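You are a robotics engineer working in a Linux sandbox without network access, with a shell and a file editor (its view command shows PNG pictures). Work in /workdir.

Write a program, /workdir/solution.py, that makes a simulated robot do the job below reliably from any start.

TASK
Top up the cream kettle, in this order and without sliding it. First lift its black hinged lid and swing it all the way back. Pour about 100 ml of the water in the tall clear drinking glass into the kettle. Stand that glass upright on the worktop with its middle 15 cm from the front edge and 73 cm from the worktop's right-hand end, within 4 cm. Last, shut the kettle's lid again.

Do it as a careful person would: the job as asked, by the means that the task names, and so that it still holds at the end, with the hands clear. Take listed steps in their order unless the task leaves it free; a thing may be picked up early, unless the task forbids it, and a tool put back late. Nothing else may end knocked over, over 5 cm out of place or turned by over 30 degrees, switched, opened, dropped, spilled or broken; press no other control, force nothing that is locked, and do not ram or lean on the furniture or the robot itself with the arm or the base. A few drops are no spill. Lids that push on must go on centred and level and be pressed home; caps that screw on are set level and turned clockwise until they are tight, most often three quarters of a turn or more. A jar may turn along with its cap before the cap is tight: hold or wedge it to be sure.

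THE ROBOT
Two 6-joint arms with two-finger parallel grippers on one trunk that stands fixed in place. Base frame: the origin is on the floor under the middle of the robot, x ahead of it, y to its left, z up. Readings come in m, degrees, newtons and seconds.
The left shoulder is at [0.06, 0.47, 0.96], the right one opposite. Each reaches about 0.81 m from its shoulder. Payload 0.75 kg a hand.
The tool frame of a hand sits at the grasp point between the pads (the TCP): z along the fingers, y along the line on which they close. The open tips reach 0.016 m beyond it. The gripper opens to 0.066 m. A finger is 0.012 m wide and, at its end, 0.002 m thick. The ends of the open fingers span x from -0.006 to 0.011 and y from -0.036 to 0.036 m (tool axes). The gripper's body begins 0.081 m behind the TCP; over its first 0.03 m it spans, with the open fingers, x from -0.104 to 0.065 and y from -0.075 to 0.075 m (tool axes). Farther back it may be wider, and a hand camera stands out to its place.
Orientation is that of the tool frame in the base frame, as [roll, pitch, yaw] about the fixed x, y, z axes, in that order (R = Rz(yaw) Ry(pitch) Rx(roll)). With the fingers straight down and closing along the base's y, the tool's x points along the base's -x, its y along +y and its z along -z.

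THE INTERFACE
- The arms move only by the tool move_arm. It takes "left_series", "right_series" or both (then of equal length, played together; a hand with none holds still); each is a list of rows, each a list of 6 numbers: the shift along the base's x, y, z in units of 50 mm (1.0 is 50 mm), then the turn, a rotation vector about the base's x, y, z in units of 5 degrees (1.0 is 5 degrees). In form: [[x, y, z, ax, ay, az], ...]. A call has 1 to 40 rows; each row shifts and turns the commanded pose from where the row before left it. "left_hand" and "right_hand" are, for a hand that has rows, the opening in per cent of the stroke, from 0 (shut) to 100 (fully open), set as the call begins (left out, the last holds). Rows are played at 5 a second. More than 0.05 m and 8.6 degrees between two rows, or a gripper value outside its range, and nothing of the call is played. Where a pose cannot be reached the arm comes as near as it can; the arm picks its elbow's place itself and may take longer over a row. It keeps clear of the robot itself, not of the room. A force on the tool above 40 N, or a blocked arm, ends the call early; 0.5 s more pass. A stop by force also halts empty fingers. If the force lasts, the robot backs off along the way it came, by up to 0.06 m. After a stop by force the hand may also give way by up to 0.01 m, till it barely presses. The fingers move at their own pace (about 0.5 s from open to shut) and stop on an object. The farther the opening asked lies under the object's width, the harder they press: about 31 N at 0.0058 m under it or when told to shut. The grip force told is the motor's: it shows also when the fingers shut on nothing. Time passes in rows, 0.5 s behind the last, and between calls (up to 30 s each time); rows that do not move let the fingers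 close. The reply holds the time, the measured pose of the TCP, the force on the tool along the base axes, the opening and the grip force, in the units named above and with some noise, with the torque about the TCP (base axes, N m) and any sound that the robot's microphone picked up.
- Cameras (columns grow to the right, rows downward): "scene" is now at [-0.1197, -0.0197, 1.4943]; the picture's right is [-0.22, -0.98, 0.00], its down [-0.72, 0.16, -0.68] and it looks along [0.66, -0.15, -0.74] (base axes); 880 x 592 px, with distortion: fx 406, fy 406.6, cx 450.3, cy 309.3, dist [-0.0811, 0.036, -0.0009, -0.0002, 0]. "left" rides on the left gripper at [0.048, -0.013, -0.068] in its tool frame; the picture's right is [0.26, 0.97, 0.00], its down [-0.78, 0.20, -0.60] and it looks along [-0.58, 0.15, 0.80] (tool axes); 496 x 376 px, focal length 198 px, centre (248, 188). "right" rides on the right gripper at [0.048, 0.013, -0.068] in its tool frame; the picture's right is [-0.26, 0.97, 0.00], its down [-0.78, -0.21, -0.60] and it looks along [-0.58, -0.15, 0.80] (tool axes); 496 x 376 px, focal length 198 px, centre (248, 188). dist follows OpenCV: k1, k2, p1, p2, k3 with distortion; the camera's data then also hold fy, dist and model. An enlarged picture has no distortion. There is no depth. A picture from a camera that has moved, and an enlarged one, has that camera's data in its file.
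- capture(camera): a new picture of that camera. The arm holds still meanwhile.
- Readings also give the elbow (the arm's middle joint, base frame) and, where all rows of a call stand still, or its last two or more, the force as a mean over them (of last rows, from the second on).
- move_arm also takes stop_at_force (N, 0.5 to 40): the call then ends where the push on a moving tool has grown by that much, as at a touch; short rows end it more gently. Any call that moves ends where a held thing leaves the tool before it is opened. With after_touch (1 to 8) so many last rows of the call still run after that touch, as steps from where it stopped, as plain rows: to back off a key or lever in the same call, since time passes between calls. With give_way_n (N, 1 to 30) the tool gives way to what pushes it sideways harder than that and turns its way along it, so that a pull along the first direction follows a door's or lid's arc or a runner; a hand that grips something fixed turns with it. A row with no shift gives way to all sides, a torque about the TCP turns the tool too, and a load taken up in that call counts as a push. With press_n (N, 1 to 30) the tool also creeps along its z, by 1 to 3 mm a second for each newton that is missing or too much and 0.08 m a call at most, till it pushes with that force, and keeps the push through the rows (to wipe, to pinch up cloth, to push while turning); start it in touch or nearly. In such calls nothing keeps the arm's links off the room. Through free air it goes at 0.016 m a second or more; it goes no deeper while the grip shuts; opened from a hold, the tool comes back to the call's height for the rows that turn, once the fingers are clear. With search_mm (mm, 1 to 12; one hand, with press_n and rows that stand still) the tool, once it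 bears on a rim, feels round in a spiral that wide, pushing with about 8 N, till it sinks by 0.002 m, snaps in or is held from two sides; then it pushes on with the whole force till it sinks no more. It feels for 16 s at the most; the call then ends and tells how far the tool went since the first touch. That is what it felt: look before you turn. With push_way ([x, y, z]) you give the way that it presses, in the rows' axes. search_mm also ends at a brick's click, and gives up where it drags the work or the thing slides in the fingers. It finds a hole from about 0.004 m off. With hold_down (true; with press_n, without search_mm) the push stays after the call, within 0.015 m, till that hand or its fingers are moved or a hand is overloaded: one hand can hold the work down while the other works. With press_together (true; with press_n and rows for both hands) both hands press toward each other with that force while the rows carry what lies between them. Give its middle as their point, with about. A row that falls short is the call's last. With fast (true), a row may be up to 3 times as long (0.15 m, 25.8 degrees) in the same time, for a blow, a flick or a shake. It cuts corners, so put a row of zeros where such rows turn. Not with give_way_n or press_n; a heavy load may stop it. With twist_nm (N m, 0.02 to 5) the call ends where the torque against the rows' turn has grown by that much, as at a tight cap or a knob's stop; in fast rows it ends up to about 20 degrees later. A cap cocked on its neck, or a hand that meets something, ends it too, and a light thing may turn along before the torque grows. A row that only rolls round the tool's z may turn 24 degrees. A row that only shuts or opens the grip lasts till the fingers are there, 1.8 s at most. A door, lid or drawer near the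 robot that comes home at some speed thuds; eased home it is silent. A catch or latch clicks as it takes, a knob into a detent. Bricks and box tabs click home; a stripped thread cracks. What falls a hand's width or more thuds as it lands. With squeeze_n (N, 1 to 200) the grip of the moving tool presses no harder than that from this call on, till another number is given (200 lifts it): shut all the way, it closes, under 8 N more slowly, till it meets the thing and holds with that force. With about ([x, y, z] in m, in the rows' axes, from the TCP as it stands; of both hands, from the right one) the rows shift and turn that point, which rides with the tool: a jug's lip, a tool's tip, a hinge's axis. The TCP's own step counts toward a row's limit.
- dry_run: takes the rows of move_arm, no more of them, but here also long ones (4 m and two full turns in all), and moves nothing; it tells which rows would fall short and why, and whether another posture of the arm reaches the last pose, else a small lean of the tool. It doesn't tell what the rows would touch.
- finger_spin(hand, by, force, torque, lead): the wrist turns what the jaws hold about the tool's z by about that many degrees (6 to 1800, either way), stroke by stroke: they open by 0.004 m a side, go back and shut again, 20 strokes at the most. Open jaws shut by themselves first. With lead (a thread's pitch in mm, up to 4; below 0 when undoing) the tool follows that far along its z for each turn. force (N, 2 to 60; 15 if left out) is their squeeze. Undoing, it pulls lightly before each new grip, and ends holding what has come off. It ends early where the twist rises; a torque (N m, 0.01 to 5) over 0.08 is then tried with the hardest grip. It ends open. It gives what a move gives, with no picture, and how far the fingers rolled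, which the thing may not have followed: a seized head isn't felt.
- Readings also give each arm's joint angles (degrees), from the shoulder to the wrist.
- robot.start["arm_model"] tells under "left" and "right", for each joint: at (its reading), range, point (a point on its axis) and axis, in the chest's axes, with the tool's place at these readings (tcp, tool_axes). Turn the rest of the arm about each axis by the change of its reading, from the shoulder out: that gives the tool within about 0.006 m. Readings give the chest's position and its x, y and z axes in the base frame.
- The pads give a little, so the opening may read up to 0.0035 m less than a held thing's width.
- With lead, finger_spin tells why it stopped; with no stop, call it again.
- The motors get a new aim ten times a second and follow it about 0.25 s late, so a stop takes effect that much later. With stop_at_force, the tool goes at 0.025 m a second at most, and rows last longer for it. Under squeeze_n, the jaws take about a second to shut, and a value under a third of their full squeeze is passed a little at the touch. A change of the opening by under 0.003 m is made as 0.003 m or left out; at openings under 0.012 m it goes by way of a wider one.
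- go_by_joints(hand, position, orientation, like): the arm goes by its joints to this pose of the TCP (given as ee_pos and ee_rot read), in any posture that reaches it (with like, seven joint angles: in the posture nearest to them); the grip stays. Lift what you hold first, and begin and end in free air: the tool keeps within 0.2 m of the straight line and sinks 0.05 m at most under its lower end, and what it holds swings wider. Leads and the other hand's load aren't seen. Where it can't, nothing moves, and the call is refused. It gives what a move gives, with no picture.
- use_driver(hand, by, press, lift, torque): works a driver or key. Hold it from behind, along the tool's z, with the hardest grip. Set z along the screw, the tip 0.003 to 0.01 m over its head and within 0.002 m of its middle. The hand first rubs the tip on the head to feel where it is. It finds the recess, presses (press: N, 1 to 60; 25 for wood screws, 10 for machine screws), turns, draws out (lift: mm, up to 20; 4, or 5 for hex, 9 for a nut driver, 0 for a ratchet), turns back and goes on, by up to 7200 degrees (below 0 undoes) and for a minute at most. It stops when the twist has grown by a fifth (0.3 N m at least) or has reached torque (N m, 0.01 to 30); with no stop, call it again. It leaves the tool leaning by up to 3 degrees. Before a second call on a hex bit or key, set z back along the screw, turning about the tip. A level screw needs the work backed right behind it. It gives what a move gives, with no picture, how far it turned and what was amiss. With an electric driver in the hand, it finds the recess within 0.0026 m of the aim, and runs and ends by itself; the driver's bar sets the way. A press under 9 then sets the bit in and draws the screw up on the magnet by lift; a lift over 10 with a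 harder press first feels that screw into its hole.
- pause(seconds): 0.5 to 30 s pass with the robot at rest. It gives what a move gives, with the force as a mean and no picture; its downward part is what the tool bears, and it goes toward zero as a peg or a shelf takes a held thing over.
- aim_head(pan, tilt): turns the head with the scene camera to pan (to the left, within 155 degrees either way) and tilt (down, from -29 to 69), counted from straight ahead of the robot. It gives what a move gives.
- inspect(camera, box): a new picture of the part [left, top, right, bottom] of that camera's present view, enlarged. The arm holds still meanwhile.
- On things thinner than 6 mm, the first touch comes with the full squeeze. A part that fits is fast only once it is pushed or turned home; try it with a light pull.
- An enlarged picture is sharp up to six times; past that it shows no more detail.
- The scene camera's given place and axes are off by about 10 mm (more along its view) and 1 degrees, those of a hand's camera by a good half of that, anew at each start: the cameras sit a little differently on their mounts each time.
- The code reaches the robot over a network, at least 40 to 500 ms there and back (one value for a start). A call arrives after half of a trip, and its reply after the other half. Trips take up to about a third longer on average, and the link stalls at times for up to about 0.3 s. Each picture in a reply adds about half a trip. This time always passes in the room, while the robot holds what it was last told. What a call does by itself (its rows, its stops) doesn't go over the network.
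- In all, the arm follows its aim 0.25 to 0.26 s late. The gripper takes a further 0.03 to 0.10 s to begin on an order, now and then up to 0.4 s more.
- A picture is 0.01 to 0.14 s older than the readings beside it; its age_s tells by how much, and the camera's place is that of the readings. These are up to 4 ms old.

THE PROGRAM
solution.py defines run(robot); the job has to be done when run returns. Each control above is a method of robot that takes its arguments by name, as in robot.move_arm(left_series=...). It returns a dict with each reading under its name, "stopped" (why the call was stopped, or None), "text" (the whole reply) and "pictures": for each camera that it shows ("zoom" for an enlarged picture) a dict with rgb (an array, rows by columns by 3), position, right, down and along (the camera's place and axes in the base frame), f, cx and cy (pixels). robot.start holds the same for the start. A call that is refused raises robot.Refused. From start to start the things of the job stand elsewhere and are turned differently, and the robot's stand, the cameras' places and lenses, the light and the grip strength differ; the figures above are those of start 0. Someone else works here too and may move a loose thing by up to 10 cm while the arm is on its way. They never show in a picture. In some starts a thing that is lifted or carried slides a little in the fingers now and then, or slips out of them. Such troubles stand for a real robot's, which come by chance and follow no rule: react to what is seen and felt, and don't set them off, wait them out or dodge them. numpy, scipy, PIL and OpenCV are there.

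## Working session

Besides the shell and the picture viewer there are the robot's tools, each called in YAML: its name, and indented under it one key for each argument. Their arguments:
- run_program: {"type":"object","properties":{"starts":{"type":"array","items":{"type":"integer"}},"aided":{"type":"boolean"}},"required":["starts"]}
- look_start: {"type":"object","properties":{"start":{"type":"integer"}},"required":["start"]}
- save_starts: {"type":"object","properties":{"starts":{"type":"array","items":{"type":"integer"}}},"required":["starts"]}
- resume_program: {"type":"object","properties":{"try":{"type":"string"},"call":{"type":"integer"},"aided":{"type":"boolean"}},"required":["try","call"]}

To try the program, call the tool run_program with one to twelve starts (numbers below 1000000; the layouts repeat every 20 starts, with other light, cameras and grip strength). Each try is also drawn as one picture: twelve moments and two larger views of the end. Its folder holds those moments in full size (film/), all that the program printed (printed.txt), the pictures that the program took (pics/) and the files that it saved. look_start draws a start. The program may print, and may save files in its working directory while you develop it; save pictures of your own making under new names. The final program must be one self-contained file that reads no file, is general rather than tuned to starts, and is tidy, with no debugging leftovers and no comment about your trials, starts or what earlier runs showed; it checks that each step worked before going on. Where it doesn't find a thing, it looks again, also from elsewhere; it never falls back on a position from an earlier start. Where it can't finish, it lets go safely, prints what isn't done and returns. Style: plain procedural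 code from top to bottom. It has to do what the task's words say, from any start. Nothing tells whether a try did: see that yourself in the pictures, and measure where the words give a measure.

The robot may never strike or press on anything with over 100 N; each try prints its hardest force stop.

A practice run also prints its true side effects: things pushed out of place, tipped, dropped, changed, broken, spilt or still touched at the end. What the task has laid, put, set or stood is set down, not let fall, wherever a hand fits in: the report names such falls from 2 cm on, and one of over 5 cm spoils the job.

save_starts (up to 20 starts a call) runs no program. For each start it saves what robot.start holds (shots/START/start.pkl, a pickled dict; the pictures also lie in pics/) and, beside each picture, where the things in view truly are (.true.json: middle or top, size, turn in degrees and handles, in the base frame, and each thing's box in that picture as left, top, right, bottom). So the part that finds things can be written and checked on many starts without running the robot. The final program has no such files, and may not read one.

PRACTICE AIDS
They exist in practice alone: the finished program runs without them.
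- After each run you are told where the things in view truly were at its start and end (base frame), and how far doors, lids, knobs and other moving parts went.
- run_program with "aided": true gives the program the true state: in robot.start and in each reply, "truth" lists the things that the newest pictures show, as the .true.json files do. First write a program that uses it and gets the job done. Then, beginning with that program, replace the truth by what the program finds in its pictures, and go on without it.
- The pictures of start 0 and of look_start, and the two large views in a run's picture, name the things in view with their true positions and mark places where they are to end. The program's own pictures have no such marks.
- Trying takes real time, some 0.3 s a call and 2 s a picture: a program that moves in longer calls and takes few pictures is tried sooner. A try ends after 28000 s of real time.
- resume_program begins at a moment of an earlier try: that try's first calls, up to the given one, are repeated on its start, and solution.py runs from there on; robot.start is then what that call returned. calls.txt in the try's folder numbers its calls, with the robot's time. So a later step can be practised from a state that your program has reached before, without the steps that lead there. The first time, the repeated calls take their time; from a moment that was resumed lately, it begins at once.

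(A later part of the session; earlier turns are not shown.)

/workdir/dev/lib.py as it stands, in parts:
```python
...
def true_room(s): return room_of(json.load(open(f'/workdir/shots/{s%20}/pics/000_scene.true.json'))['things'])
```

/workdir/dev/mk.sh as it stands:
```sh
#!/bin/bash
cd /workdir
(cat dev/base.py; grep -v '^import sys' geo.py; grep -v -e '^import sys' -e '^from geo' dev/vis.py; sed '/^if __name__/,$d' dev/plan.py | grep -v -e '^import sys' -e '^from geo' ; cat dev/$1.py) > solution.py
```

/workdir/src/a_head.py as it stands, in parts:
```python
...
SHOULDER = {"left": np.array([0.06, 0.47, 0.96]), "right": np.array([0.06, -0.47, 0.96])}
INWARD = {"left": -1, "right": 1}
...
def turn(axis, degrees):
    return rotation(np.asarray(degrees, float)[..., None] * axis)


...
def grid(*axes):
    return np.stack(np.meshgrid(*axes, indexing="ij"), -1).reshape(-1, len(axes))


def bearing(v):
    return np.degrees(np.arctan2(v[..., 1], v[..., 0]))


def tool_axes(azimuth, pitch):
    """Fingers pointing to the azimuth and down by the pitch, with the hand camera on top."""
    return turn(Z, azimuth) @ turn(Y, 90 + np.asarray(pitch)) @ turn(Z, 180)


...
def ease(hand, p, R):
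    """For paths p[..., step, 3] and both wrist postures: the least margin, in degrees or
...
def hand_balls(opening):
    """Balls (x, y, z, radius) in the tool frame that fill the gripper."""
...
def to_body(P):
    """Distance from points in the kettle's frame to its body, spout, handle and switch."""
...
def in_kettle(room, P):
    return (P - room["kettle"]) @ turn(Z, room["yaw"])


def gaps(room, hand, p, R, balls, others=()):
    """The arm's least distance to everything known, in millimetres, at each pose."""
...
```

View /workdir/pics/z.png

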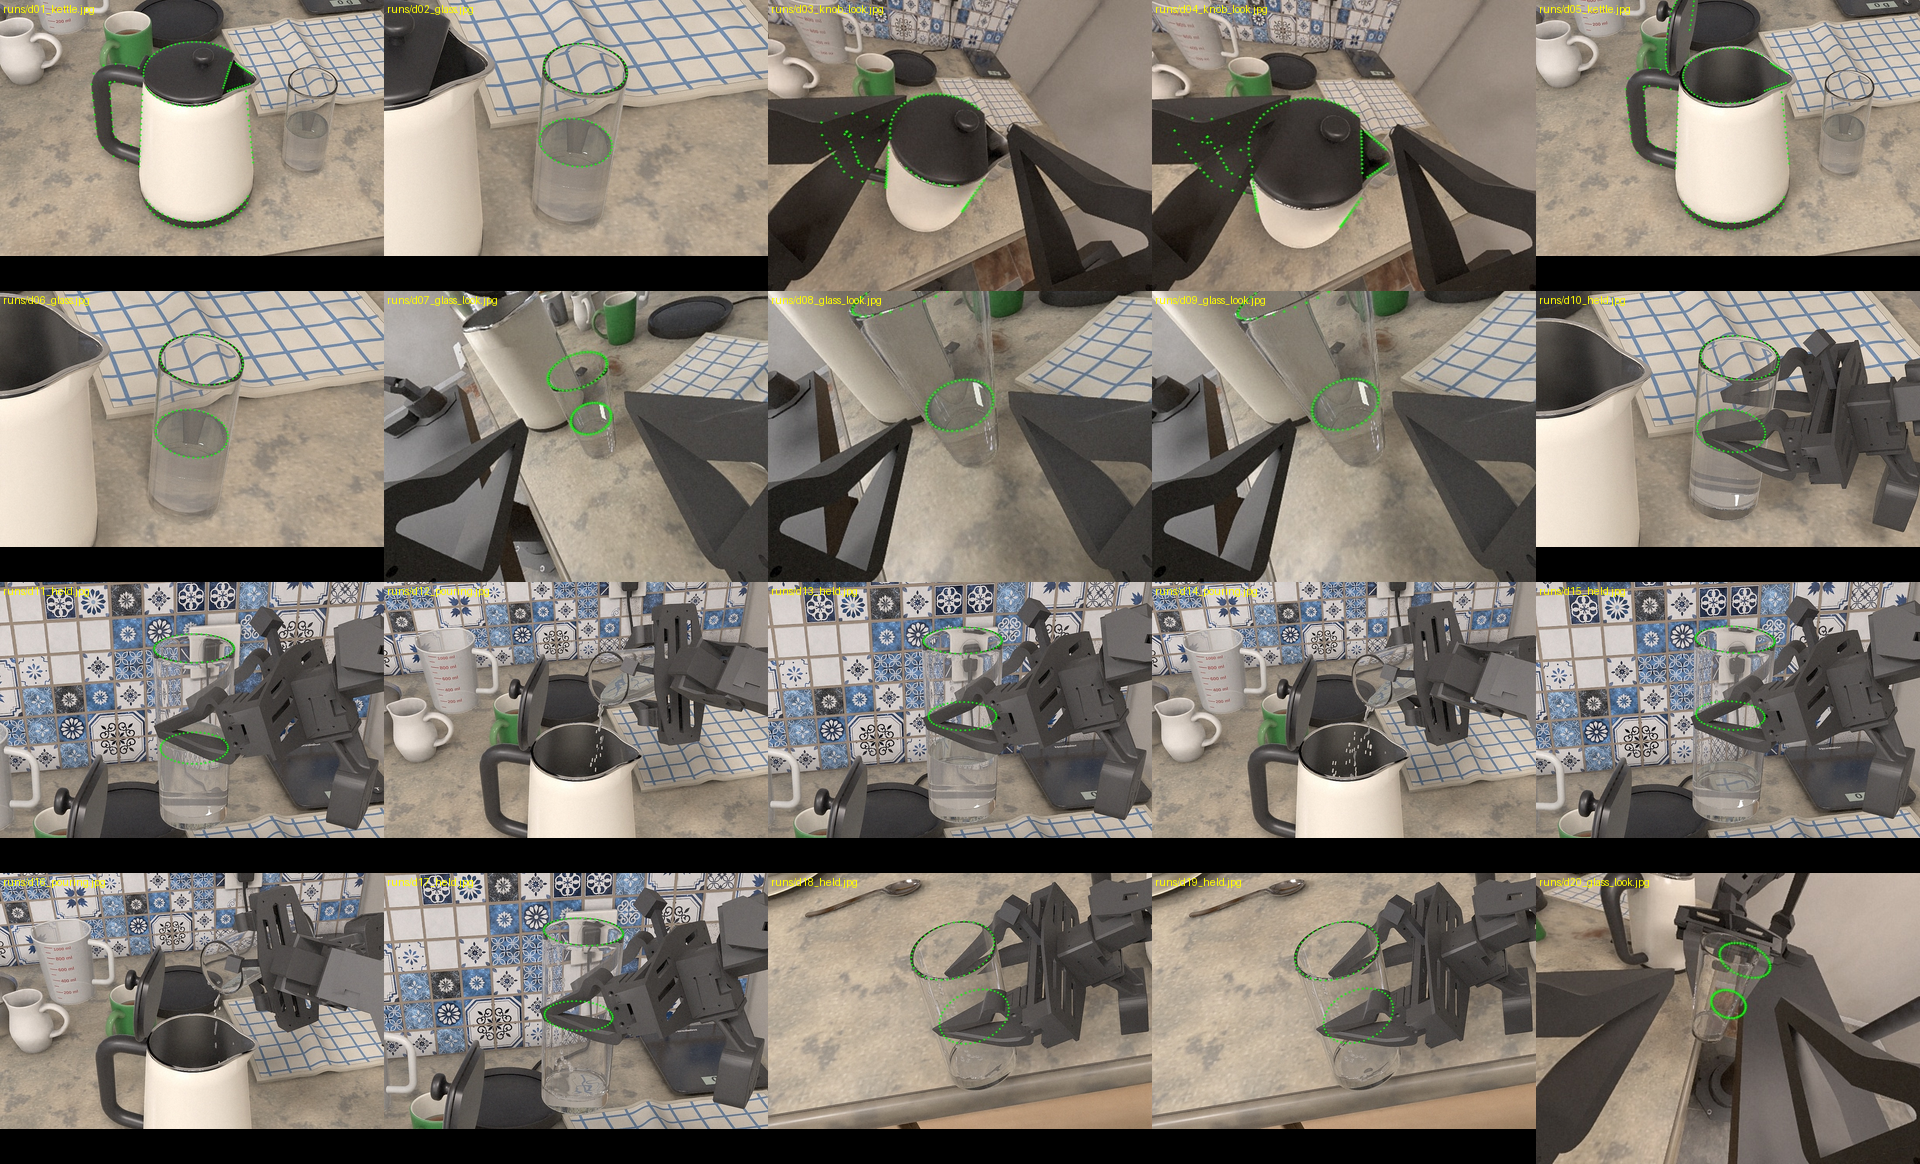

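```bash
cd /workdir && head -30 runs/009_start0/calls.txt | cut -c1-100 | tail -22; python3 - <<'E'
from PIL import Image
import glob
P='/workdir/runs/009_start0/pics/'
def f(n): return glob.glob(P+f'{n:03d}_*.png')[0]
W=Image.new('RGB',(1900,1180))
for k,n in enumerate((53,56,65,74,83)):
    im=Image.open(f(n)); W.paste(im.crop((300,40,680,587)),(k*380,0))
W.paste(Image.open(f(70)).crop((200,50,760,587)),(0,590)); W.paste(Image.open(f(88)).crop((300,40,760,587)),(560,590))
W.paste(Image.open(f(92)).crop((120,30,420,230)).resize((880,587),Image.LANCZOS),(1020,590))
W.save('/workdir/pics/z.png')
E
```

```text
9 5.5 s capture
10 6.0 s inspect
11 8.4 s go_by_joints
12 13.5 s move_arm
13 13.6 s capture
14 15.6 s move_arm
15 16.4 s move_arm
16 17.2 s move_arm
17 18.3 s move_arm
18 18.4 s capture
19 20.5 s move_arm
20 21.7 s move_arm
21 22.5 s move_arm
22 27.1 s move_arm
23 32.5 s move_arm
24 34.1 s move_arm
25 35.7 s move_arm
26 40.2 s move_arm
27 40.2 s capture
28 40.5 s inspect
29 40.9 s capture
30 41.4 s inspect
```

View /workdir/pics/z.png

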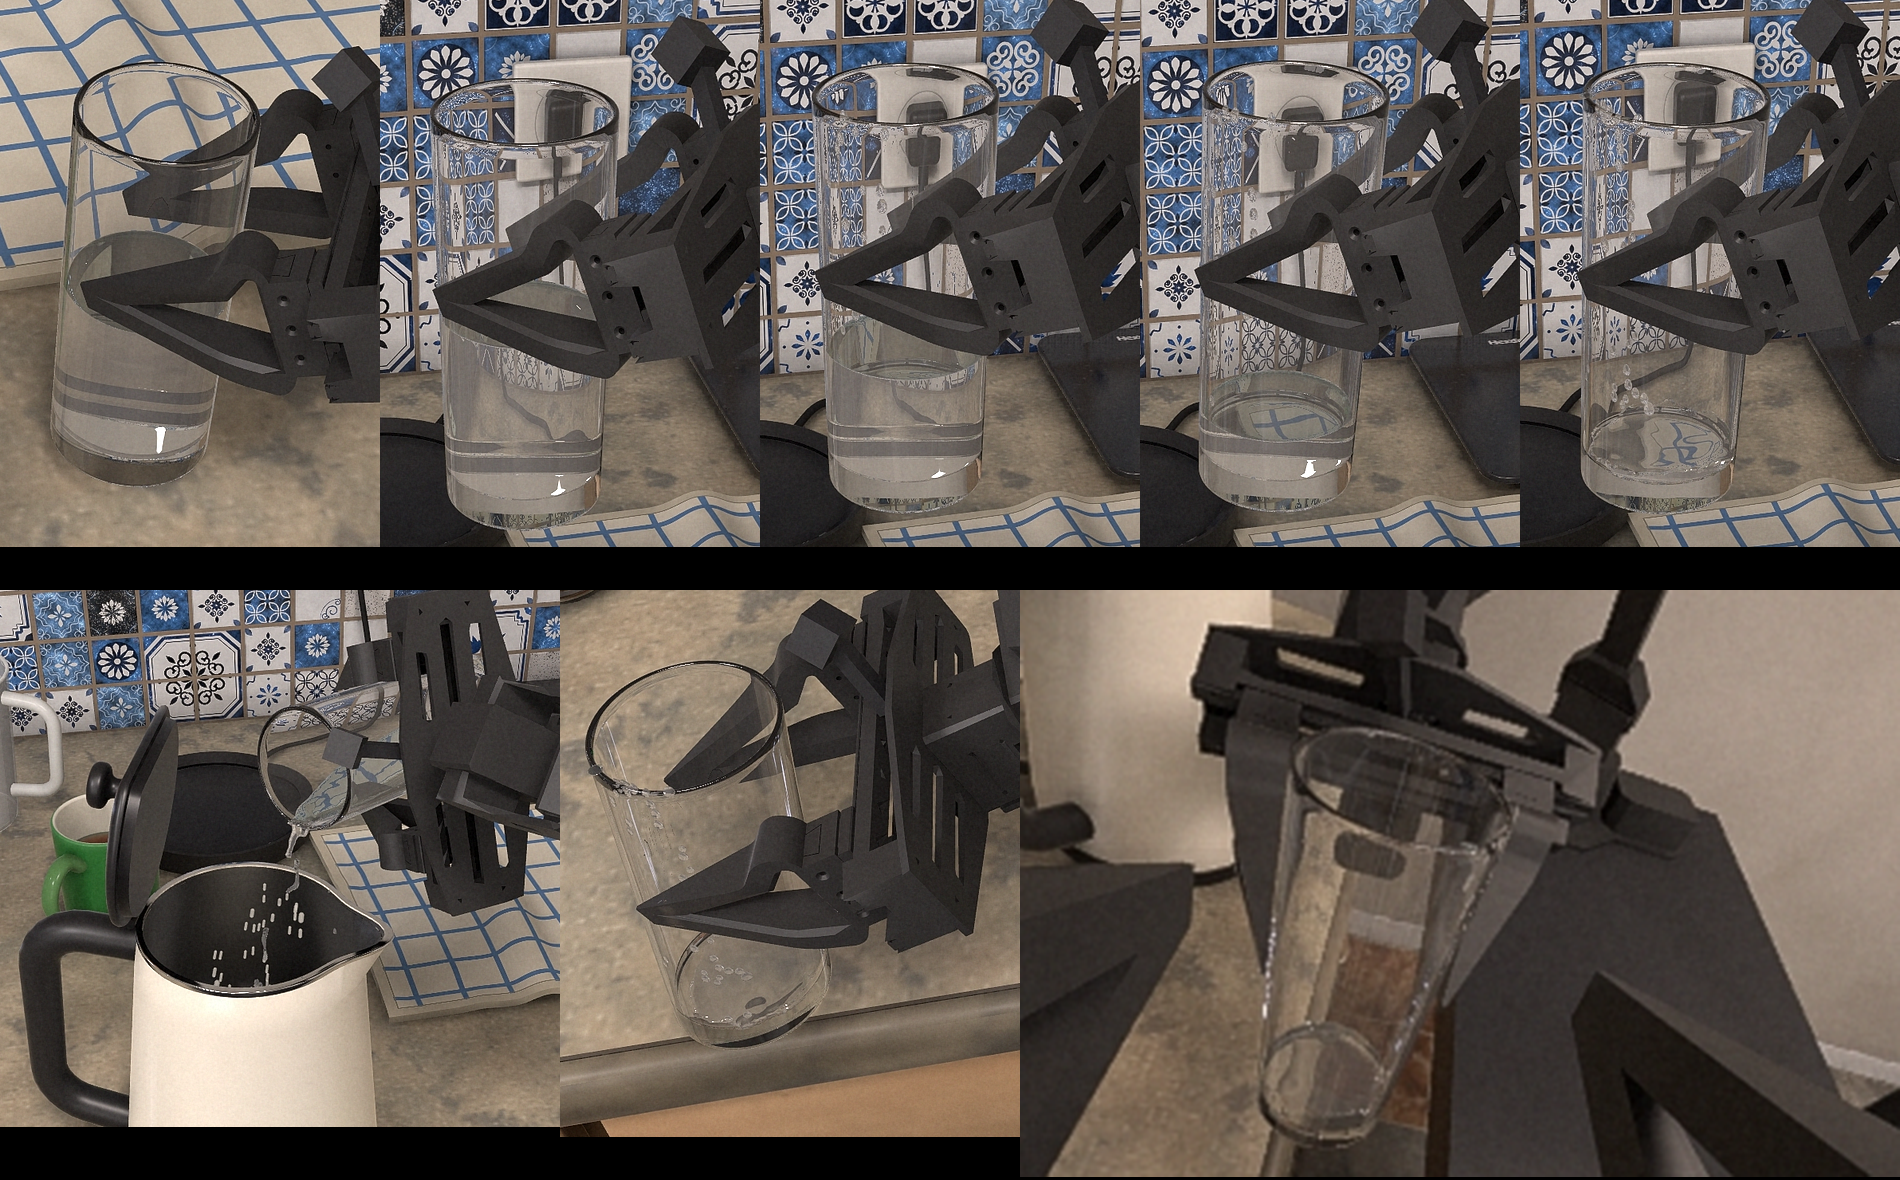

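```bash
cd /workdir
cat > dev/t_relay.py <<'E'
from lib import *
def scores(room,hand,spots,pitch,height,sign):
    offs=sign*np.arange(10,81,7.)
    az=bearing(spots-SHOULDER[hand])[:,None]+INWARD[hand]*offs
    R=tool_axes(az,pitch)[...,None,:,:]
    back,up=np.array([[.07,.045,0,0],[height+.04,height+.003,height,height+.04]])[...,None]
    p=spots[:,None,None]+Z*up-turn(Z,az)[...,None,:,0]*back; R=np.broadcast_to(R,p.shape+(3,))
    e=ease(hand,p,R).min(0); g=np.full(e.shape,-99.); ok=e>3
    g[ok]=gaps(room,hand,p[ok],R[ok],hand_balls(.066)).min(1)
    s=np.minimum(np.minimum(e,20)*1.5,g); return s.max(1)
for s in range(20):
    room={**true_room(s),'lid':82,'glass':None}
    spots=grid(room['edge']+np.arange(.055,.3,.02),np.arange(-.3,.3,.02),[.91])
    K=in_kettle(room,spots[:,None]+Z*np.array([.02,.08,.14])[:,None]); spots=spots[to_body(K).min(1)>.06]
    out=[]
    for pitch,h in ((20,.09),(20,.11),(30,.11),(40,.12)):
        r=[scores(room,'right',spots,pitch,h,sg) for sg in(1,-1)]; l=np.maximum(*[scores(room,'left',spots,pitch,h,sg) for sg in(1,-1)])
        o=[]
        for rr in r:
            m=np.minimum(rr,l); i=m.argmax(); o.append(f'{m[i]:.0f}({spots[i,0]-room["edge"]:.2f},{spots[i,1]:.2f})n{(m>22).sum()}')
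        out.append(' '.join(o))
    print(s,round(room['kettle'][0]-room['edge'],2),round(room['kettle'][1],2),int(room['yaw']),' | '.join(out))
E
cd dev && time python3 t_relay.py
```

```text
0 0.15 -0.09 68 24(0.05,0.22)n2 29(0.05,0.02)n51 | 25(0.05,-0.20)n2 30(0.05,0.02)n47 | 28(0.05,0.18)n2 30(0.05,0.02)n35 | 14(0.05,0.12)n0 30(0.05,0.02)n22
1 0.19 -0.03 -70 29(0.05,-0.22)n12 29(0.05,-0.22)n55 | 30(0.05,-0.22)n10 30(0.05,-0.22)n51 | 30(0.05,-0.20)n6 30(0.05,-0.20)n36 | 20(0.05,0.02)n0 30(0.05,0.02)n20
2 0.18 0.02 -24 29(0.05,-0.22)n34 29(0.05,-0.22)n53 | 30(0.05,-0.22)n33 30(0.05,-0.22)n52 | 30(0.05,-0.20)n25 30(0.05,-0.20)n36 | 30(0.05,-0.14)n15 30(0.05,-0.14)n19
3 0.16 -0.05 -165 10(0.08,0.20)n0 29(0.05,0.12)n18 | 12(0.05,0.20)n0 30(0.05,0.12)n14 | 17(0.05,0.16)n0 30(0.05,0.12)n8 | 5(0.05,0.12)n0 24(0.05,0.12)n1
4 0.12 -0.03 27 26(0.05,-0.22)n1 29(0.05,0.10)n23 | 22(0.05,-0.22)n0 30(0.05,0.10)n23 | 12(0.05,-0.16)n0 30(0.05,0.10)n13 | -7(0.05,0.18)n0 30(0.05,0.14)n4
5 0.17 -0.04 -107 29(0.05,-0.20)n4 29(0.05,-0.20)n38 | 30(0.05,-0.20)n2 30(0.05,-0.20)n33 | 23(0.05,-0.18)n2 30(0.05,-0.16)n24 | 14(0.05,-0.16)n0 30(0.05,0.06)n12
6 0.13 -0.07 21 10(0.08,0.20)n0 29(0.05,0.06)n25 | 12(0.05,0.20)n0 30(0.05,0.06)n23 | 15(0.05,0.18)n0 30(0.05,0.06)n14 | 4(0.05,0.14)n0 30(0.05,0.06)n6
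7 0.09 -0.09 92 23(0.23,-0.10)n1 29(0.05,0.12)n16 | 25(0.23,-0.10)n2 30(0.05,0.12)n14 | 27(0.25,-0.08)n1 30(0.05,0.12)n8 | 22(0.25,0.00)n0 26(0.05,0.12)n1
8 0.11 -0.1 20 10(0.08,0.22)n0 29(0.05,0.04)n55 | 13(0.08,0.22)n0 30(0.05,0.04)n51 | 23(0.05,0.18)n1 30(0.05,0.04)n36 | 13(0.05,0.14)n0 30(0.05,0.04)n21
9 0.11 -0.12 19 10(0.09,0.24)n0 29(0.05,0.02)n83 | 13(0.05,0.24)n0 30(0.05,0.02)n78 | 23(0.05,0.20)n2 30(0.05,0.02)n60 | 14(0.05,0.18)n0 30(0.05,0.02)n38
10 0.15 -0.02 133 29(0.05,-0.22)n13 29(0.05,-0.22)n15 | 30(0.05,-0.22)n11 30(0.05,-0.22)n14 | 30(0.05,-0.20)n7 30(0.05,-0.20)n7 | 29(0.05,-0.16)n2 29(0.05,-0.16)n2
11 0.19 0.05 -104 29(0.05,-0.22)n31 29(0.05,-0.22)n50 | 30(0.05,-0.22)n28 30(0.05,-0.22)n46 | 30(0.05,-0.20)n22 30(0.05,-0.20)n34 | 30(0.05,-0.14)n14 30(0.05,-0.14)n20
12 0.15 -0.09 79 29(0.05,0.18)n2 29(0.05,0.02)n31 | 30(0.05,0.18)n1 30(0.05,0.02)n30 | 22(0.05,0.16)n2 30(0.05,0.02)n21 | 12(0.05,0.12)n0 30(0.05,0.02)n12
13 0.21 0.05 -156 29(0.05,-0.22)n33 29(0.05,-0.22)n45 | 30(0.05,-0.22)n30 30(0.05,-0.22)n41 | 30(0.05,-0.20)n22 30(0.05,-0.20)n28 | 30(0.05,-0.14)n12 30(0.05,-0.14)n14
14 0.18 -0.05 96 29(0.05,-0.20)n13 29(0.05,-0.20)n42 | 30(0.05,-0.20)n11 30(0.05,-0.20)n38 | 30(0.05,-0.18)n8 30(0.05,-0.18)n30 | 30(0.05,-0.12)n2 30(0.05,-0.12)n18
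15 0.19 -0.02 104 29(0.05,-0.18)n21 29(0.05,-0.18)n35 | 30(0.05,-0.18)n19 30(0.05,-0.18)n33 | 30(0.05,-0.16)n13 30(0.05,-0.16)n22 | 30(0.05,-0.10)n6 30(0.05,-0.10)n13
16 0.2 -0.0 -142 29(0.05,-0.18)n6 29(0.05,-0.18)n21 | 30(0.05,-0.18)n5 30(0.05,-0.18)n18 | 24(0.05,0.14)n5 30(0.05,0.12)n10 | 22(0.05,0.12)n0 24(0.05,0.12)n1
17 0.21 -0.07 135 29(0.05,-0.18)n17 29(0.05,-0.18)n40 | 30(0.05,-0.18)n16 30(0.05,-0.18)n38 | 30(0.05,-0.16)n13 30(0.05,-0.16)n26 | 30(0.05,-0.10)n8 30(0.05,-0.10)n15
18 0.13 -0.03 68 29(0.05,-0.22)n5 29(0.05,-0.22)n31 | 30(0.05,-0.20)n4 30(0.05,-0.20)n28 | 24(0.05,-0.18)n3 30(0.05,0.10)n19 | 13(0.05,-0.16)n0 30(0.05,0.10)n6
19 0.11 -0.03 -95 6(0.28,-0.02)n0 29(0.05,0.10)n10 | 8(0.28,-0.02)n0 30(0.05,0.10)n9 | -14(0.26,-0.02)n0 30(0.05,0.16)n4 | -31(0.05,0.14)n0 18(0.05,0.12)n0
real	0m25.668s
user	0m22.497s
sys	0m3.211s
```

```bash
cd /workdir && ls src dev runs && wc -l src/*.py && cat src/mk.sh
```

```text
dev:
base.py
e1.py
e2.py
e3.py
f1.py
f2.py
g1.py
k1.py
k2.py
k3.py
lib.py
mk.sh
ov.py
p1.py
p2.py
p3.py
p4.py
p5.py
plan.py
sheet.py
t_plan.py
t_relay.py
vis.py
w1.py
w2.py

runs:
002_start1
003_start1
004_start2
005_start0
005_start1
005_start3
005_start6
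006_start1
007_start10
007_start2
008_start0
008_start11
008_start13
008_start15
008_start17
008_start3
008_start6
008_start7
009_start0

src:
a_head.py
b_plan.py
c_vision.py
d_find.py
e_move.py
f_job.py
mk.sh
z_dbg.py
  215 src/a_head.py
  180 src/b_plan.py
  258 src/c_vision.py
  162 src/d_find.py
  138 src/e_move.py
  229 src/f_job.py
   20 src/z_dbg.py
 1202 total
#!/bin/bash
cd /workdir/src && cat [a-z]_*.py > ../solution.py && python3 -m py_compile ../solution.py
```

```bash
cd /workdir && cat src/a_head.py src/b_plan.py
```

```text
"""Top up the kettle from the tall glass, stand the glass at its place, shut the lid."""
import cv2
import numpy as np
from scipy.optimize import least_squares
from scipy.spatial.transform import Rotation

X, Y, Z = np.eye(3)
HANDS = ("left", "right")
OTHER = {"left": "right", "right": "left"}

# The job
POUR_ML = 100.0
GOAL_FROM_EDGE = 0.15
GOAL_FROM_END = 0.73
WORKTOP_Z = 0.91

# The kettle, in its own frame: origin under its axis, x toward the handle
RIM_Z = 0.196
MOUTH_R = 0.055
HINGE = np.array([0.0625, 0.0, 0.199])
KNOB = np.array([-0.012, 0.0, 0.221])
LID_OPEN = 82.0

# The glass
GLASS_H = 0.15
GLASS_R = 0.0315
RIM_R = 0.031
BORE_R = 0.0287
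FLOOR_H = 0.013
LOW_GRIP = 0.09
HIGH_GRIP = 0.127
GRIP_PITCH = 20.0

# The arms
SHOULDER = {"left": np.array([0.06, 0.47, 0.96]), "right": np.array([0.06, -0.47, 0.96])}
INWARD = {"left": -1, "right": 1}
UPPER_ARM, FOREARM, WRIST_TO_TCP, ARM_BEND = 0.3059, 0.300, 0.1998, 11.25
JOINT_LOW = np.array([-175, -104, 2, -175, -105, -175])
JOINT_HIGH = np.array([175, 70, 178, 175, 126, 175])


class Trouble(Exception):
    """A step cannot be finished."""


# ---------------------------------------------------------------- geometry

def unit(v):
    v = np.asarray(v, float)
    return v / (np.linalg.norm(v, axis=-1, keepdims=True) + 1e-12)


def rotation(vector):
    """Rotation matrices for rotation vectors in degrees."""
    vector = np.radians(np.asarray(vector, float))
    return Rotation.from_rotvec(vector.reshape(-1, 3)).as_matrix().reshape(vector.shape + (3,))


def turn(axis, degrees):
    return rotation(np.asarray(degrees, float)[..., None] * axis)


def flip(R):
    return np.swapaxes(R, -1, -2)


def turn_between(A, B):
    """The rotation vectors, in degrees, that take the axes A to the axes B."""
    D = B @ flip(A)
    return np.degrees(Rotation.from_matrix(D.reshape(-1, 3, 3)).as_rotvec()).reshape(D.shape[:-1])


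def apply(R, v):
    return (R @ np.asarray(v, float)[..., None])[..., 0]


def grid(*axes):
    return np.stack(np.meshgrid(*axes, indexing="ij"), -1).reshape(-1, len(axes))


def bearing(v):
    return np.degrees(np.arctan2(v[..., 1], v[..., 0]))


def tool_axes(azimuth, pitch):
    """Fingers pointing to the azimuth and down by the pitch, with the hand camera on top."""
    return turn(Z, azimuth) @ turn(Y, 90 + np.asarray(pitch)) @ turn(Z, 180)


# ---------------------------------------------------------------- arm model

def arm_pose(hand, q):
    side = INWARD[hand]
    swing = turn(Z, side * q[0])
    fore = swing @ turn(Y, q[1] + q[2])
    R = fore @ turn(Z, side * q[3]) @ turn(Y, q[4]) @ turn(Z, side * q[5])
    elbow = SHOULDER[hand] + swing @ turn(Y, q[1] + ARM_BEND) @ Z * UPPER_ARM
    return elbow + fore[:, 2] * FOREARM + R[:, 2] * WRIST_TO_TCP, R


def arm_joints(hand, p, R):
    """Joint angles for both wrist postures, the elbow, the wrist and the reach to spare."""
    side = INWARD[hand]
    wrist = p - R[..., 2] * WRIST_TO_TCP
    w = wrist - SHOULDER[hand]
    spare = UPPER_ARM + FOREARM - np.linalg.norm(w, axis=-1)
    d = UPPER_ARM + FOREARM - np.clip(spare, 1e-4, 0.55)
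    swing = bearing(w)
    lean = np.degrees(np.arctan2(np.hypot(w[..., 0], w[..., 1]), w[..., 2])
                      - np.arccos((UPPER_ARM ** 2 + d ** 2 - FOREARM ** 2) / (2 * UPPER_ARM * d)))
    fold = np.degrees(np.arccos((d ** 2 - UPPER_ARM ** 2 - FOREARM ** 2) / (2 * UPPER_ARM * FOREARM)))
    upper = turn(Z, swing) @ turn(Y, lean)
    W = flip(upper @ turn(Y, fold)) @ R
    bend = np.degrees(np.arccos(np.clip(W[..., 2, 2], -1, 1)))
    q = [np.stack([side * swing, lean - ARM_BEND, fold + ARM_BEND, side * bearing(s * W[..., 2]), s * bend,
                   side * bearing(s * W[..., 2, :] * [-1, 1, 1])], -1) for s in (1, -1)]
    return np.array(q), SHOULDER[hand] + upper[..., 2] * UPPER_ARM, wrist, spare


def ease(hand, p, R):
    """For paths p[..., step, 3] and both wrist postures: the least margin, in degrees or
    millimetres, to a joint's limit, to the straight wrist and to the full reach."""
    q, _, _, spare = arm_joints(hand, p, R)
    q = np.degrees(np.unwrap(np.radians(q), axis=-2))
    to_limit = np.minimum(q - JOINT_LOW, JOINT_HIGH - q).min(-1)
    return np.minimum(np.minimum(to_limit, 1.5 * (np.abs(q[..., 4]) - 10)), 1000 * spare).min(-1)


def hand_balls(opening):
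    """Balls (x, y, z, radius) in the tool frame that fill the gripper."""
    finger = [(-.001, .001, .013, .003), (.007, .001, .013, .003), (-.003, .003, 0, .004), (.009, .003, 0, .004),
              (-.006, .005, -.015, .005), (.012, .005, -.015, .005), (-.011, .008, -.03, .007),
              (.017, .008, -.03, .007), (-.016, .012, -.05, .011), (.024, .012, -.05, .011),
              (-.012, .012, -.07, .013), (.02, .012, -.07, .013)]
    balls = [(x, s * (opening / 2 + y), z, r) for s in (1, -1) for x, y, z, r in finger]
    balls += [(x, y, -.096, .019) for x in (-.018, .018) for y in (-.06, -.03, 0, .03, .06)]
    balls += [(-.087, 0, -.116, .031), (-.05, 0, -.125, .022), (.052, 0, -.072, .022),
              (0, 0, -.145, .04), (0, 0, -.2, .045)]
    return np.array(balls)


def loaded_balls(hold):
    """The same for a gripper with the glass in it; hold is the glass's pose in the tool frame."""
    glass = [(0, 0, z, GLASS_R) for z in (0.035, 0.06, 0.09, 0.115)]
    glass += [(*(turn(Z, a) @ X * 0.026)[:2], z, 0.007) for a in range(0, 360, 45) for z in (0.006, 0.144)]
    glass = np.array(glass)
    glass[:, :3] = hold[0] + glass[:, :3] @ hold[1].T
    return np.vstack([hand_balls(2 * GLASS_R), glass])


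def arm_balls(hand, p, R, balls):
    """Middles and radii of the balls that fill the hand and the forearm at these poses."""
    _, elbow, wrist, _ = arm_joints(hand, p, R)
    part = np.array([[0.2], [0.4], [0.6], [0.8]])
    fore = wrist[..., None, :] * (1 - part) + elbow[..., None, :] * part
    middles = np.concatenate([p[..., None, :] + balls[:, :3] @ flip(R), fore], -2)
    return middles.astype(np.float32), np.r_[balls[:, 3], [0.04] * 4]


# ---------------------------------------------------------------- room model

def to_corner(a, b):
    return np.hypot(np.maximum(a, 0), np.maximum(b, 0)) + np.minimum(np.maximum(a, b), 0)


def to_segment(P, a, b):
    d = np.subtract(b, a)
    t = np.clip((P - a) @ d / (d @ d), 0, 1)
    return np.linalg.norm(P - a - t[..., None] * d, axis=-1)


def to_body(P):
    """Distance from points in the kettle's frame to its body, spout, handle and switch."""
    d = to_corner(np.hypot(P[..., 0], P[..., 1]) - (0.082 - 0.112 * P[..., 2]), P[..., 2] - RIM_Z)
    for a, b, r in (([-.05, 0, .18], [-.074, 0, .188], .011), ([.06, 0, .177], [.113, 0, .179], .012),
                    ([.123, 0, .168], [.127, 0, .05], .013), ([.04, -.07, .022], [.055, -.1, .022], .018)):
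        d = np.minimum(d, to_segment(P, a, b) - r)
    return d


def to_lid(P, angle, with_knob=True):
    cos, sin = np.cos(np.radians(angle)), np.sin(np.radians(angle))
    x, y, z = P[..., 0] - HINGE[0], P[..., 1], P[..., 2] - HINGE[2]
    u, v = x * cos - z * sin + HINGE[0], x * sin + z * cos
    out = np.hypot(u, y)
    dome = 0.009 - 0.006 * np.minimum(out / 0.059, 1) ** 2
    d = to_corner(np.maximum(out - 0.059, -0.038 - u), np.maximum(-0.003 - v, v - dome))
    if with_knob:
        d = np.minimum(d, np.sqrt((u - KNOB[0]) ** 2 + y ** 2 + (v - 0.02) ** 2) - 0.012)
    return d


def to_room(room, P):
    """Distance to the standing glass, the worktop, the crockery at its back and the wall cabinet."""
    back, up = P[..., 0] - room["edge"], P[..., 2] - WORKTOP_Z
    d = np.minimum(to_corner(0.33 - back, up - 0.11), to_corner(0.45 - back, up - 0.3))
    d = np.minimum(d, np.minimum(up + 0.012, to_corner(0.34 - back, 0.48 - up)))
    if room["glass"] is not None:
        off = P - room["glass"]
        d = np.minimum(d, to_corner(np.hypot(off[..., 0], off[..., 1]) - GLASS_R, off[..., 2] - GLASS_H))
    return d


def in_kettle(room, P):
    return (P - room["kettle"]) @ turn(Z, room["yaw"])


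def gaps(room, hand, p, R, balls, others=()):
    """The arm's least distance to everything known, in millimetres, at each pose."""
    P, r = arm_balls(hand, p, R, balls)
    K = in_kettle(room, P)
    d = np.minimum(np.minimum(to_body(K), to_lid(K, room["lid"])), to_room(room, P))
    for middle, radius in others:
        d = np.minimum(d, np.linalg.norm(P - middle, axis=-1) - radius)
    return 1000 * (d - r).min(-1)


# ---------------------------------------------------------------- planning

def best_of(ease_of, gap_of, bonus, need_gap, enough_ease=20):
    """Picks among candidate paths. ease_of is [posture, candidate]; gap_of(indices) gives the
    candidates' least gaps. Returns the score, the candidate and the wrist posture, or None."""
    margin = ease_of.max(0)
    hope = np.where(margin > 2, np.minimum(margin, enough_ease) + bonus, -np.inf)
    order = np.argsort(-hope)[:np.isfinite(hope).sum()]
    best = None
    for part in np.array_split(order, len(order) // 60 + 1):
        if not len(part) or (best and best[0] >= hope[part[0]]):
            break
        gap = gap_of(part)
        score = np.where(gap > 0, hope[part] - 30 * np.maximum(1 - gap / need_gap, 0), -np.inf)
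        if np.isfinite(score.max()) and (not best or score.max() > best[0]):
            i = part[score.argmax()]
            best = (score.max(), i, ease_of[:, i].argmax())
    return best


def only(ease_of, posture):
    """Rules out the other wrist posture, unless posture is None."""
    if posture is not None:
        ease_of[1 - posture] = -np.inf
    return ease_of


def knob_path(room, shut_axes, angles):
    """Tool poses that ride on the knob; shut_axes are the tool's axes with the lid shut."""
    K = turn(Z, room["yaw"])
    R = turn(K[:, 1], angles) @ shut_axes[..., None, :, :]
    p = room["kettle"] + (HINGE + turn(Y, angles) @ (KNOB - HINGE)) @ K.T
    return np.broadcast_to(p, R.shape[:-1]), R


def drawn_back(p, R, back, up):
    return p - R[..., 2] * back + Z * up


def plan_lid(room, hand):
    """How this hand can take the knob and swing the lid: (score, hand, axes, posture) or None."""
    options = grid(bearing(room["kettle"] - SHOULDER[hand]) + np.arange(-70, 71, 4.), np.arange(12, 45, 4.))
    axes = tool_axes(*options.T)
    angles = np.r_[0, 0, np.linspace(0, LID_OPEN + 2, 8), LID_OPEN]
    p, R = knob_path(room, axes, angles)
    p = drawn_back(p, R, np.r_[0.06, 0.03, [0] * 8, 0.06][:, None], np.r_[0.035, 0.02, [0] * 9][:, None])

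    def gap_of(i):
        P, r = arm_balls(hand, p[i], R[i], hand_balls(0.021))
        K = in_kettle(room, P)
        d = np.minimum(to_body(K) - 0.004, to_lid(K, angles[:, None], False))
        return 1000 * (np.minimum(d, to_room(room, P) - 0.02) - r).min((1, 2))

    best = best_of(ease(hand, p, R), gap_of, -0.3 * np.abs(options[:, 1] - 22), 4)
    return best and (best[0], hand, axes[best[1]], best[2])


def side_hold(height):
    """Pose of the glass in the tool frame when it is gripped from the side at this height."""
    R = tool_axes(0, GRIP_PITCH)
    return -R.T @ Z * height, R.T


def carrying(hold, foot, axes):
    """The tool pose that puts the held glass's foot and axes here."""
    R = axes @ hold[1].T
    return foot - R @ hold[0], R


def pour_path(room, hold, option, tilts):
    """Tool poses that bring the lip over the kettle while tilting the glass."""
    azimuth, side, skew, from_lid, lip_z, out, up = (np.asarray(option)[..., k, None] for k in range(7))
    tilt_axis = turn(Z, azimuth + skew)[..., 0]
    foot_way = side[..., None] * np.cross(Z, tilt_axis)
    tip = turn(tilt_axis, side * tilts)
    way_to_go = np.clip(1 - np.asarray(tilts) / 58, 0, 1)[:, None]
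    lip = (room["kettle"] + Z * (RIM_Z + lip_z[..., None]) - turn(Z, room["yaw"])[:, 0] * from_lid[..., None]
           + foot_way * (0.012 + out[..., None] * way_to_go ** 2) + Z * up[..., None] * way_to_go)
    return carrying(hold, lip - apply(tip, Z * GLASS_H - foot_way * GLASS_R), tip @ turn(Z, azimuth))


def plan_pour(room, hand, hold, posture=None):
    """How this hand can pour: (score, hand, option, posture) or None."""
    azimuths = bearing(room["kettle"] - SHOULDER[hand]) + INWARD[hand] * np.arange(10, 76, 8.)
    options = np.array([(*o, *start) for o in grid(azimuths, (1, -1), (-20, 0, 20), (0.008, 0.018), (0.05, 0.065))
                        for start in ((0.0, 0.14), (0.07, 0.09), (0.13, 0.03))])
    p, R = pour_path(room, hold, options, np.array([0, 10, 20, 30, 40, 50, 60, 72, 86]))
    bonus = -0.1 * np.abs(options[:, 2]) - 200 * options[:, 3] - 200 * options[:, 4] - 10 * options[:, 5]
    best = best_of(only(ease(hand, p, R), posture),
                   lambda i: gaps(room, hand, p[i], R[i], loaded_balls(hold)).min(1), bonus, 25)
    return best and (best[0], hand, options[best[1]], best[2])


def side_path(foot, azimuth, height):
    """Poses from which the hand looks at an upright glass, far and near, and the grip itself."""
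    R = tool_axes(azimuth, GRIP_PITCH)[..., None, :, :]
    back, up = np.array([[0.09, 0.045, 0], [0.16, height + 0.003, height]])[..., None]
    p = foot[..., None, :] + Z * up - turn(Z, azimuth)[..., None, :, 0] * back
    return p, np.broadcast_to(R, p.shape + (3,))


def plan_side_grip(room, hand, foot, height, posture=None):
    """The azimuth from which this hand takes or leaves a glass on the worktop, and the posture."""
    offsets = np.arange(0, 76, 5.)
    azimuths = bearing(foot - SHOULDER[hand]) + INWARD[hand] * offsets
    p, R = side_path(foot, azimuths, height)
    p, R = np.hstack([p, p[:, -1:] + Z * 0.05]), np.hstack([R, R[:, -1:]])
    bare = {**room, "glass": None}
    best = best_of(only(ease(hand, p, R), posture),
                   lambda i: gaps(bare, hand, p[i], R[i], hand_balls(0.066)).min(1),
                   -0.05 * np.abs(offsets - 30), 30)
    return best and (azimuths[best[1]], best[2])


def plan_handover(room, hold, posture, height, taker_posture):
    """Where the right hand holds the glass out for the left: its foot, and the two hands' azimuths."""
    options = grid(np.arange(0.2, 0.45, 0.03), np.arange(-0.1, 0.15, 0.04), np.arange(0.96, 1.25, 0.04),
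                   np.arange(70, 111, 10.), (-15, 0, 15))
    foot, azimuth, facing = options[:, :3], options[:, 3], options[:, 3] - 180 + options[:, 4]
    giver = carrying(hold, foot, turn(Z, azimuth))
    giver = np.stack([giver[0], drawn_back(*giver, 0.06, 0)], 1), np.stack([giver[1]] * 2, 1)
    taker = side_path(foot, facing, height)
    margins = np.minimum(only(ease("left", *taker), taker_posture), ease("right", *giver)[posture])

    def gap_of(i):
        return np.minimum(gaps(room, "right", giver[0][i], giver[1][i], loaded_balls(hold)).min(1),
                          gaps(room, "left", taker[0][i], taker[1][i], hand_balls(0.066)).min(1))

    bonus = 30 * np.minimum(foot[:, 0] - room["edge"], 0.06) - 20 * foot[:, 2] - 0.1 * np.abs(options[:, 4])
    best = best_of(margins, gap_of, bonus, 45)
    return best and (foot[best[1]], azimuth[best[1]], facing[best[1]], best[2])


def plan_route(room, hand, posture, start, end, balls, others=()):
    """A smooth path between two poses that is easy for the arm and clear of the room.
    Its turns stray from the shortest only about the vertical, so a glass stays upright."""
    dice = np.random.default_rng(0)
    size = np.repeat([0, 0.15, 0.4, 0.7, 1.0], [1, 60, 150, 200, 200])[:, None, None]
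    bends = (dice.normal(size=(len(size), 2, 4)) + [-0.3, 0, 0.6, 0]) * [0.1, 0.07, 0.1, 25] * size

    def paths(i, steps):
        t = np.linspace(0, 1, steps)[:, None]
        stray = np.hstack([t * (1 - t) ** 2, t ** 2 * (1 - t)]) * 6 @ bends[i]
        return (start[0] + t * (end[0] - start[0]) + stray[..., :3],
                turn(Z, stray[..., 3]) @ rotation(t * turn_between(start[1], end[1])) @ start[1])

    p, R = paths(slice(None), 25)
    length = np.linalg.norm(np.diff(p, axis=1), axis=-1).sum(1)
    wanted = np.full(p.shape[:2], 40.0)
    for pose in (start, end):
        there = gaps(room, hand, *pose, balls, others)
        wanted = np.minimum(wanted, there + 250 * np.linalg.norm(p - pose[0], axis=-1))
    best = best_of(only(ease(hand, p[:, 1:], R[:, 1:]), posture),
                   lambda i: (gaps(room, hand, p[i], R[i], balls, others) - wanted[i]).min(1) + 25,
                   -15 * length - 0.02 * np.abs(bends[:, :, 3]).sum(1), 25)
    return best and paths(best[1], 60)


def folded(q):
    """The joints with the arm folded up out of the way and the wrist left as it is."""
    return np.r_[5, -40, 110, q[3:]]


def held_at_tilt(degrees):
    """Millilitres that stay in the glass at this tilt."""
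    across = np.linspace(-1, 1, 201) * BORE_R
    depth = np.clip(GLASS_H - FLOOR_H - (BORE_R - across) * np.tan(np.radians(degrees))[..., None], 0, None)
    return 1e6 * (depth * 2 * np.sqrt(BORE_R ** 2 - across ** 2)).sum(-1) * BORE_R / 100


def tilt_that_leaves(millilitres):
    tilts = np.linspace(88, 0, 177)
    return np.interp(millilitres, held_at_tilt(tilts), tilts)


def volume_at(depth):
    """Millilitres in the upright glass when the water lies this far below the rim."""
    return 1e6 * np.pi * BORE_R ** 2 * (GLASS_H - FLOOR_H - depth)
```

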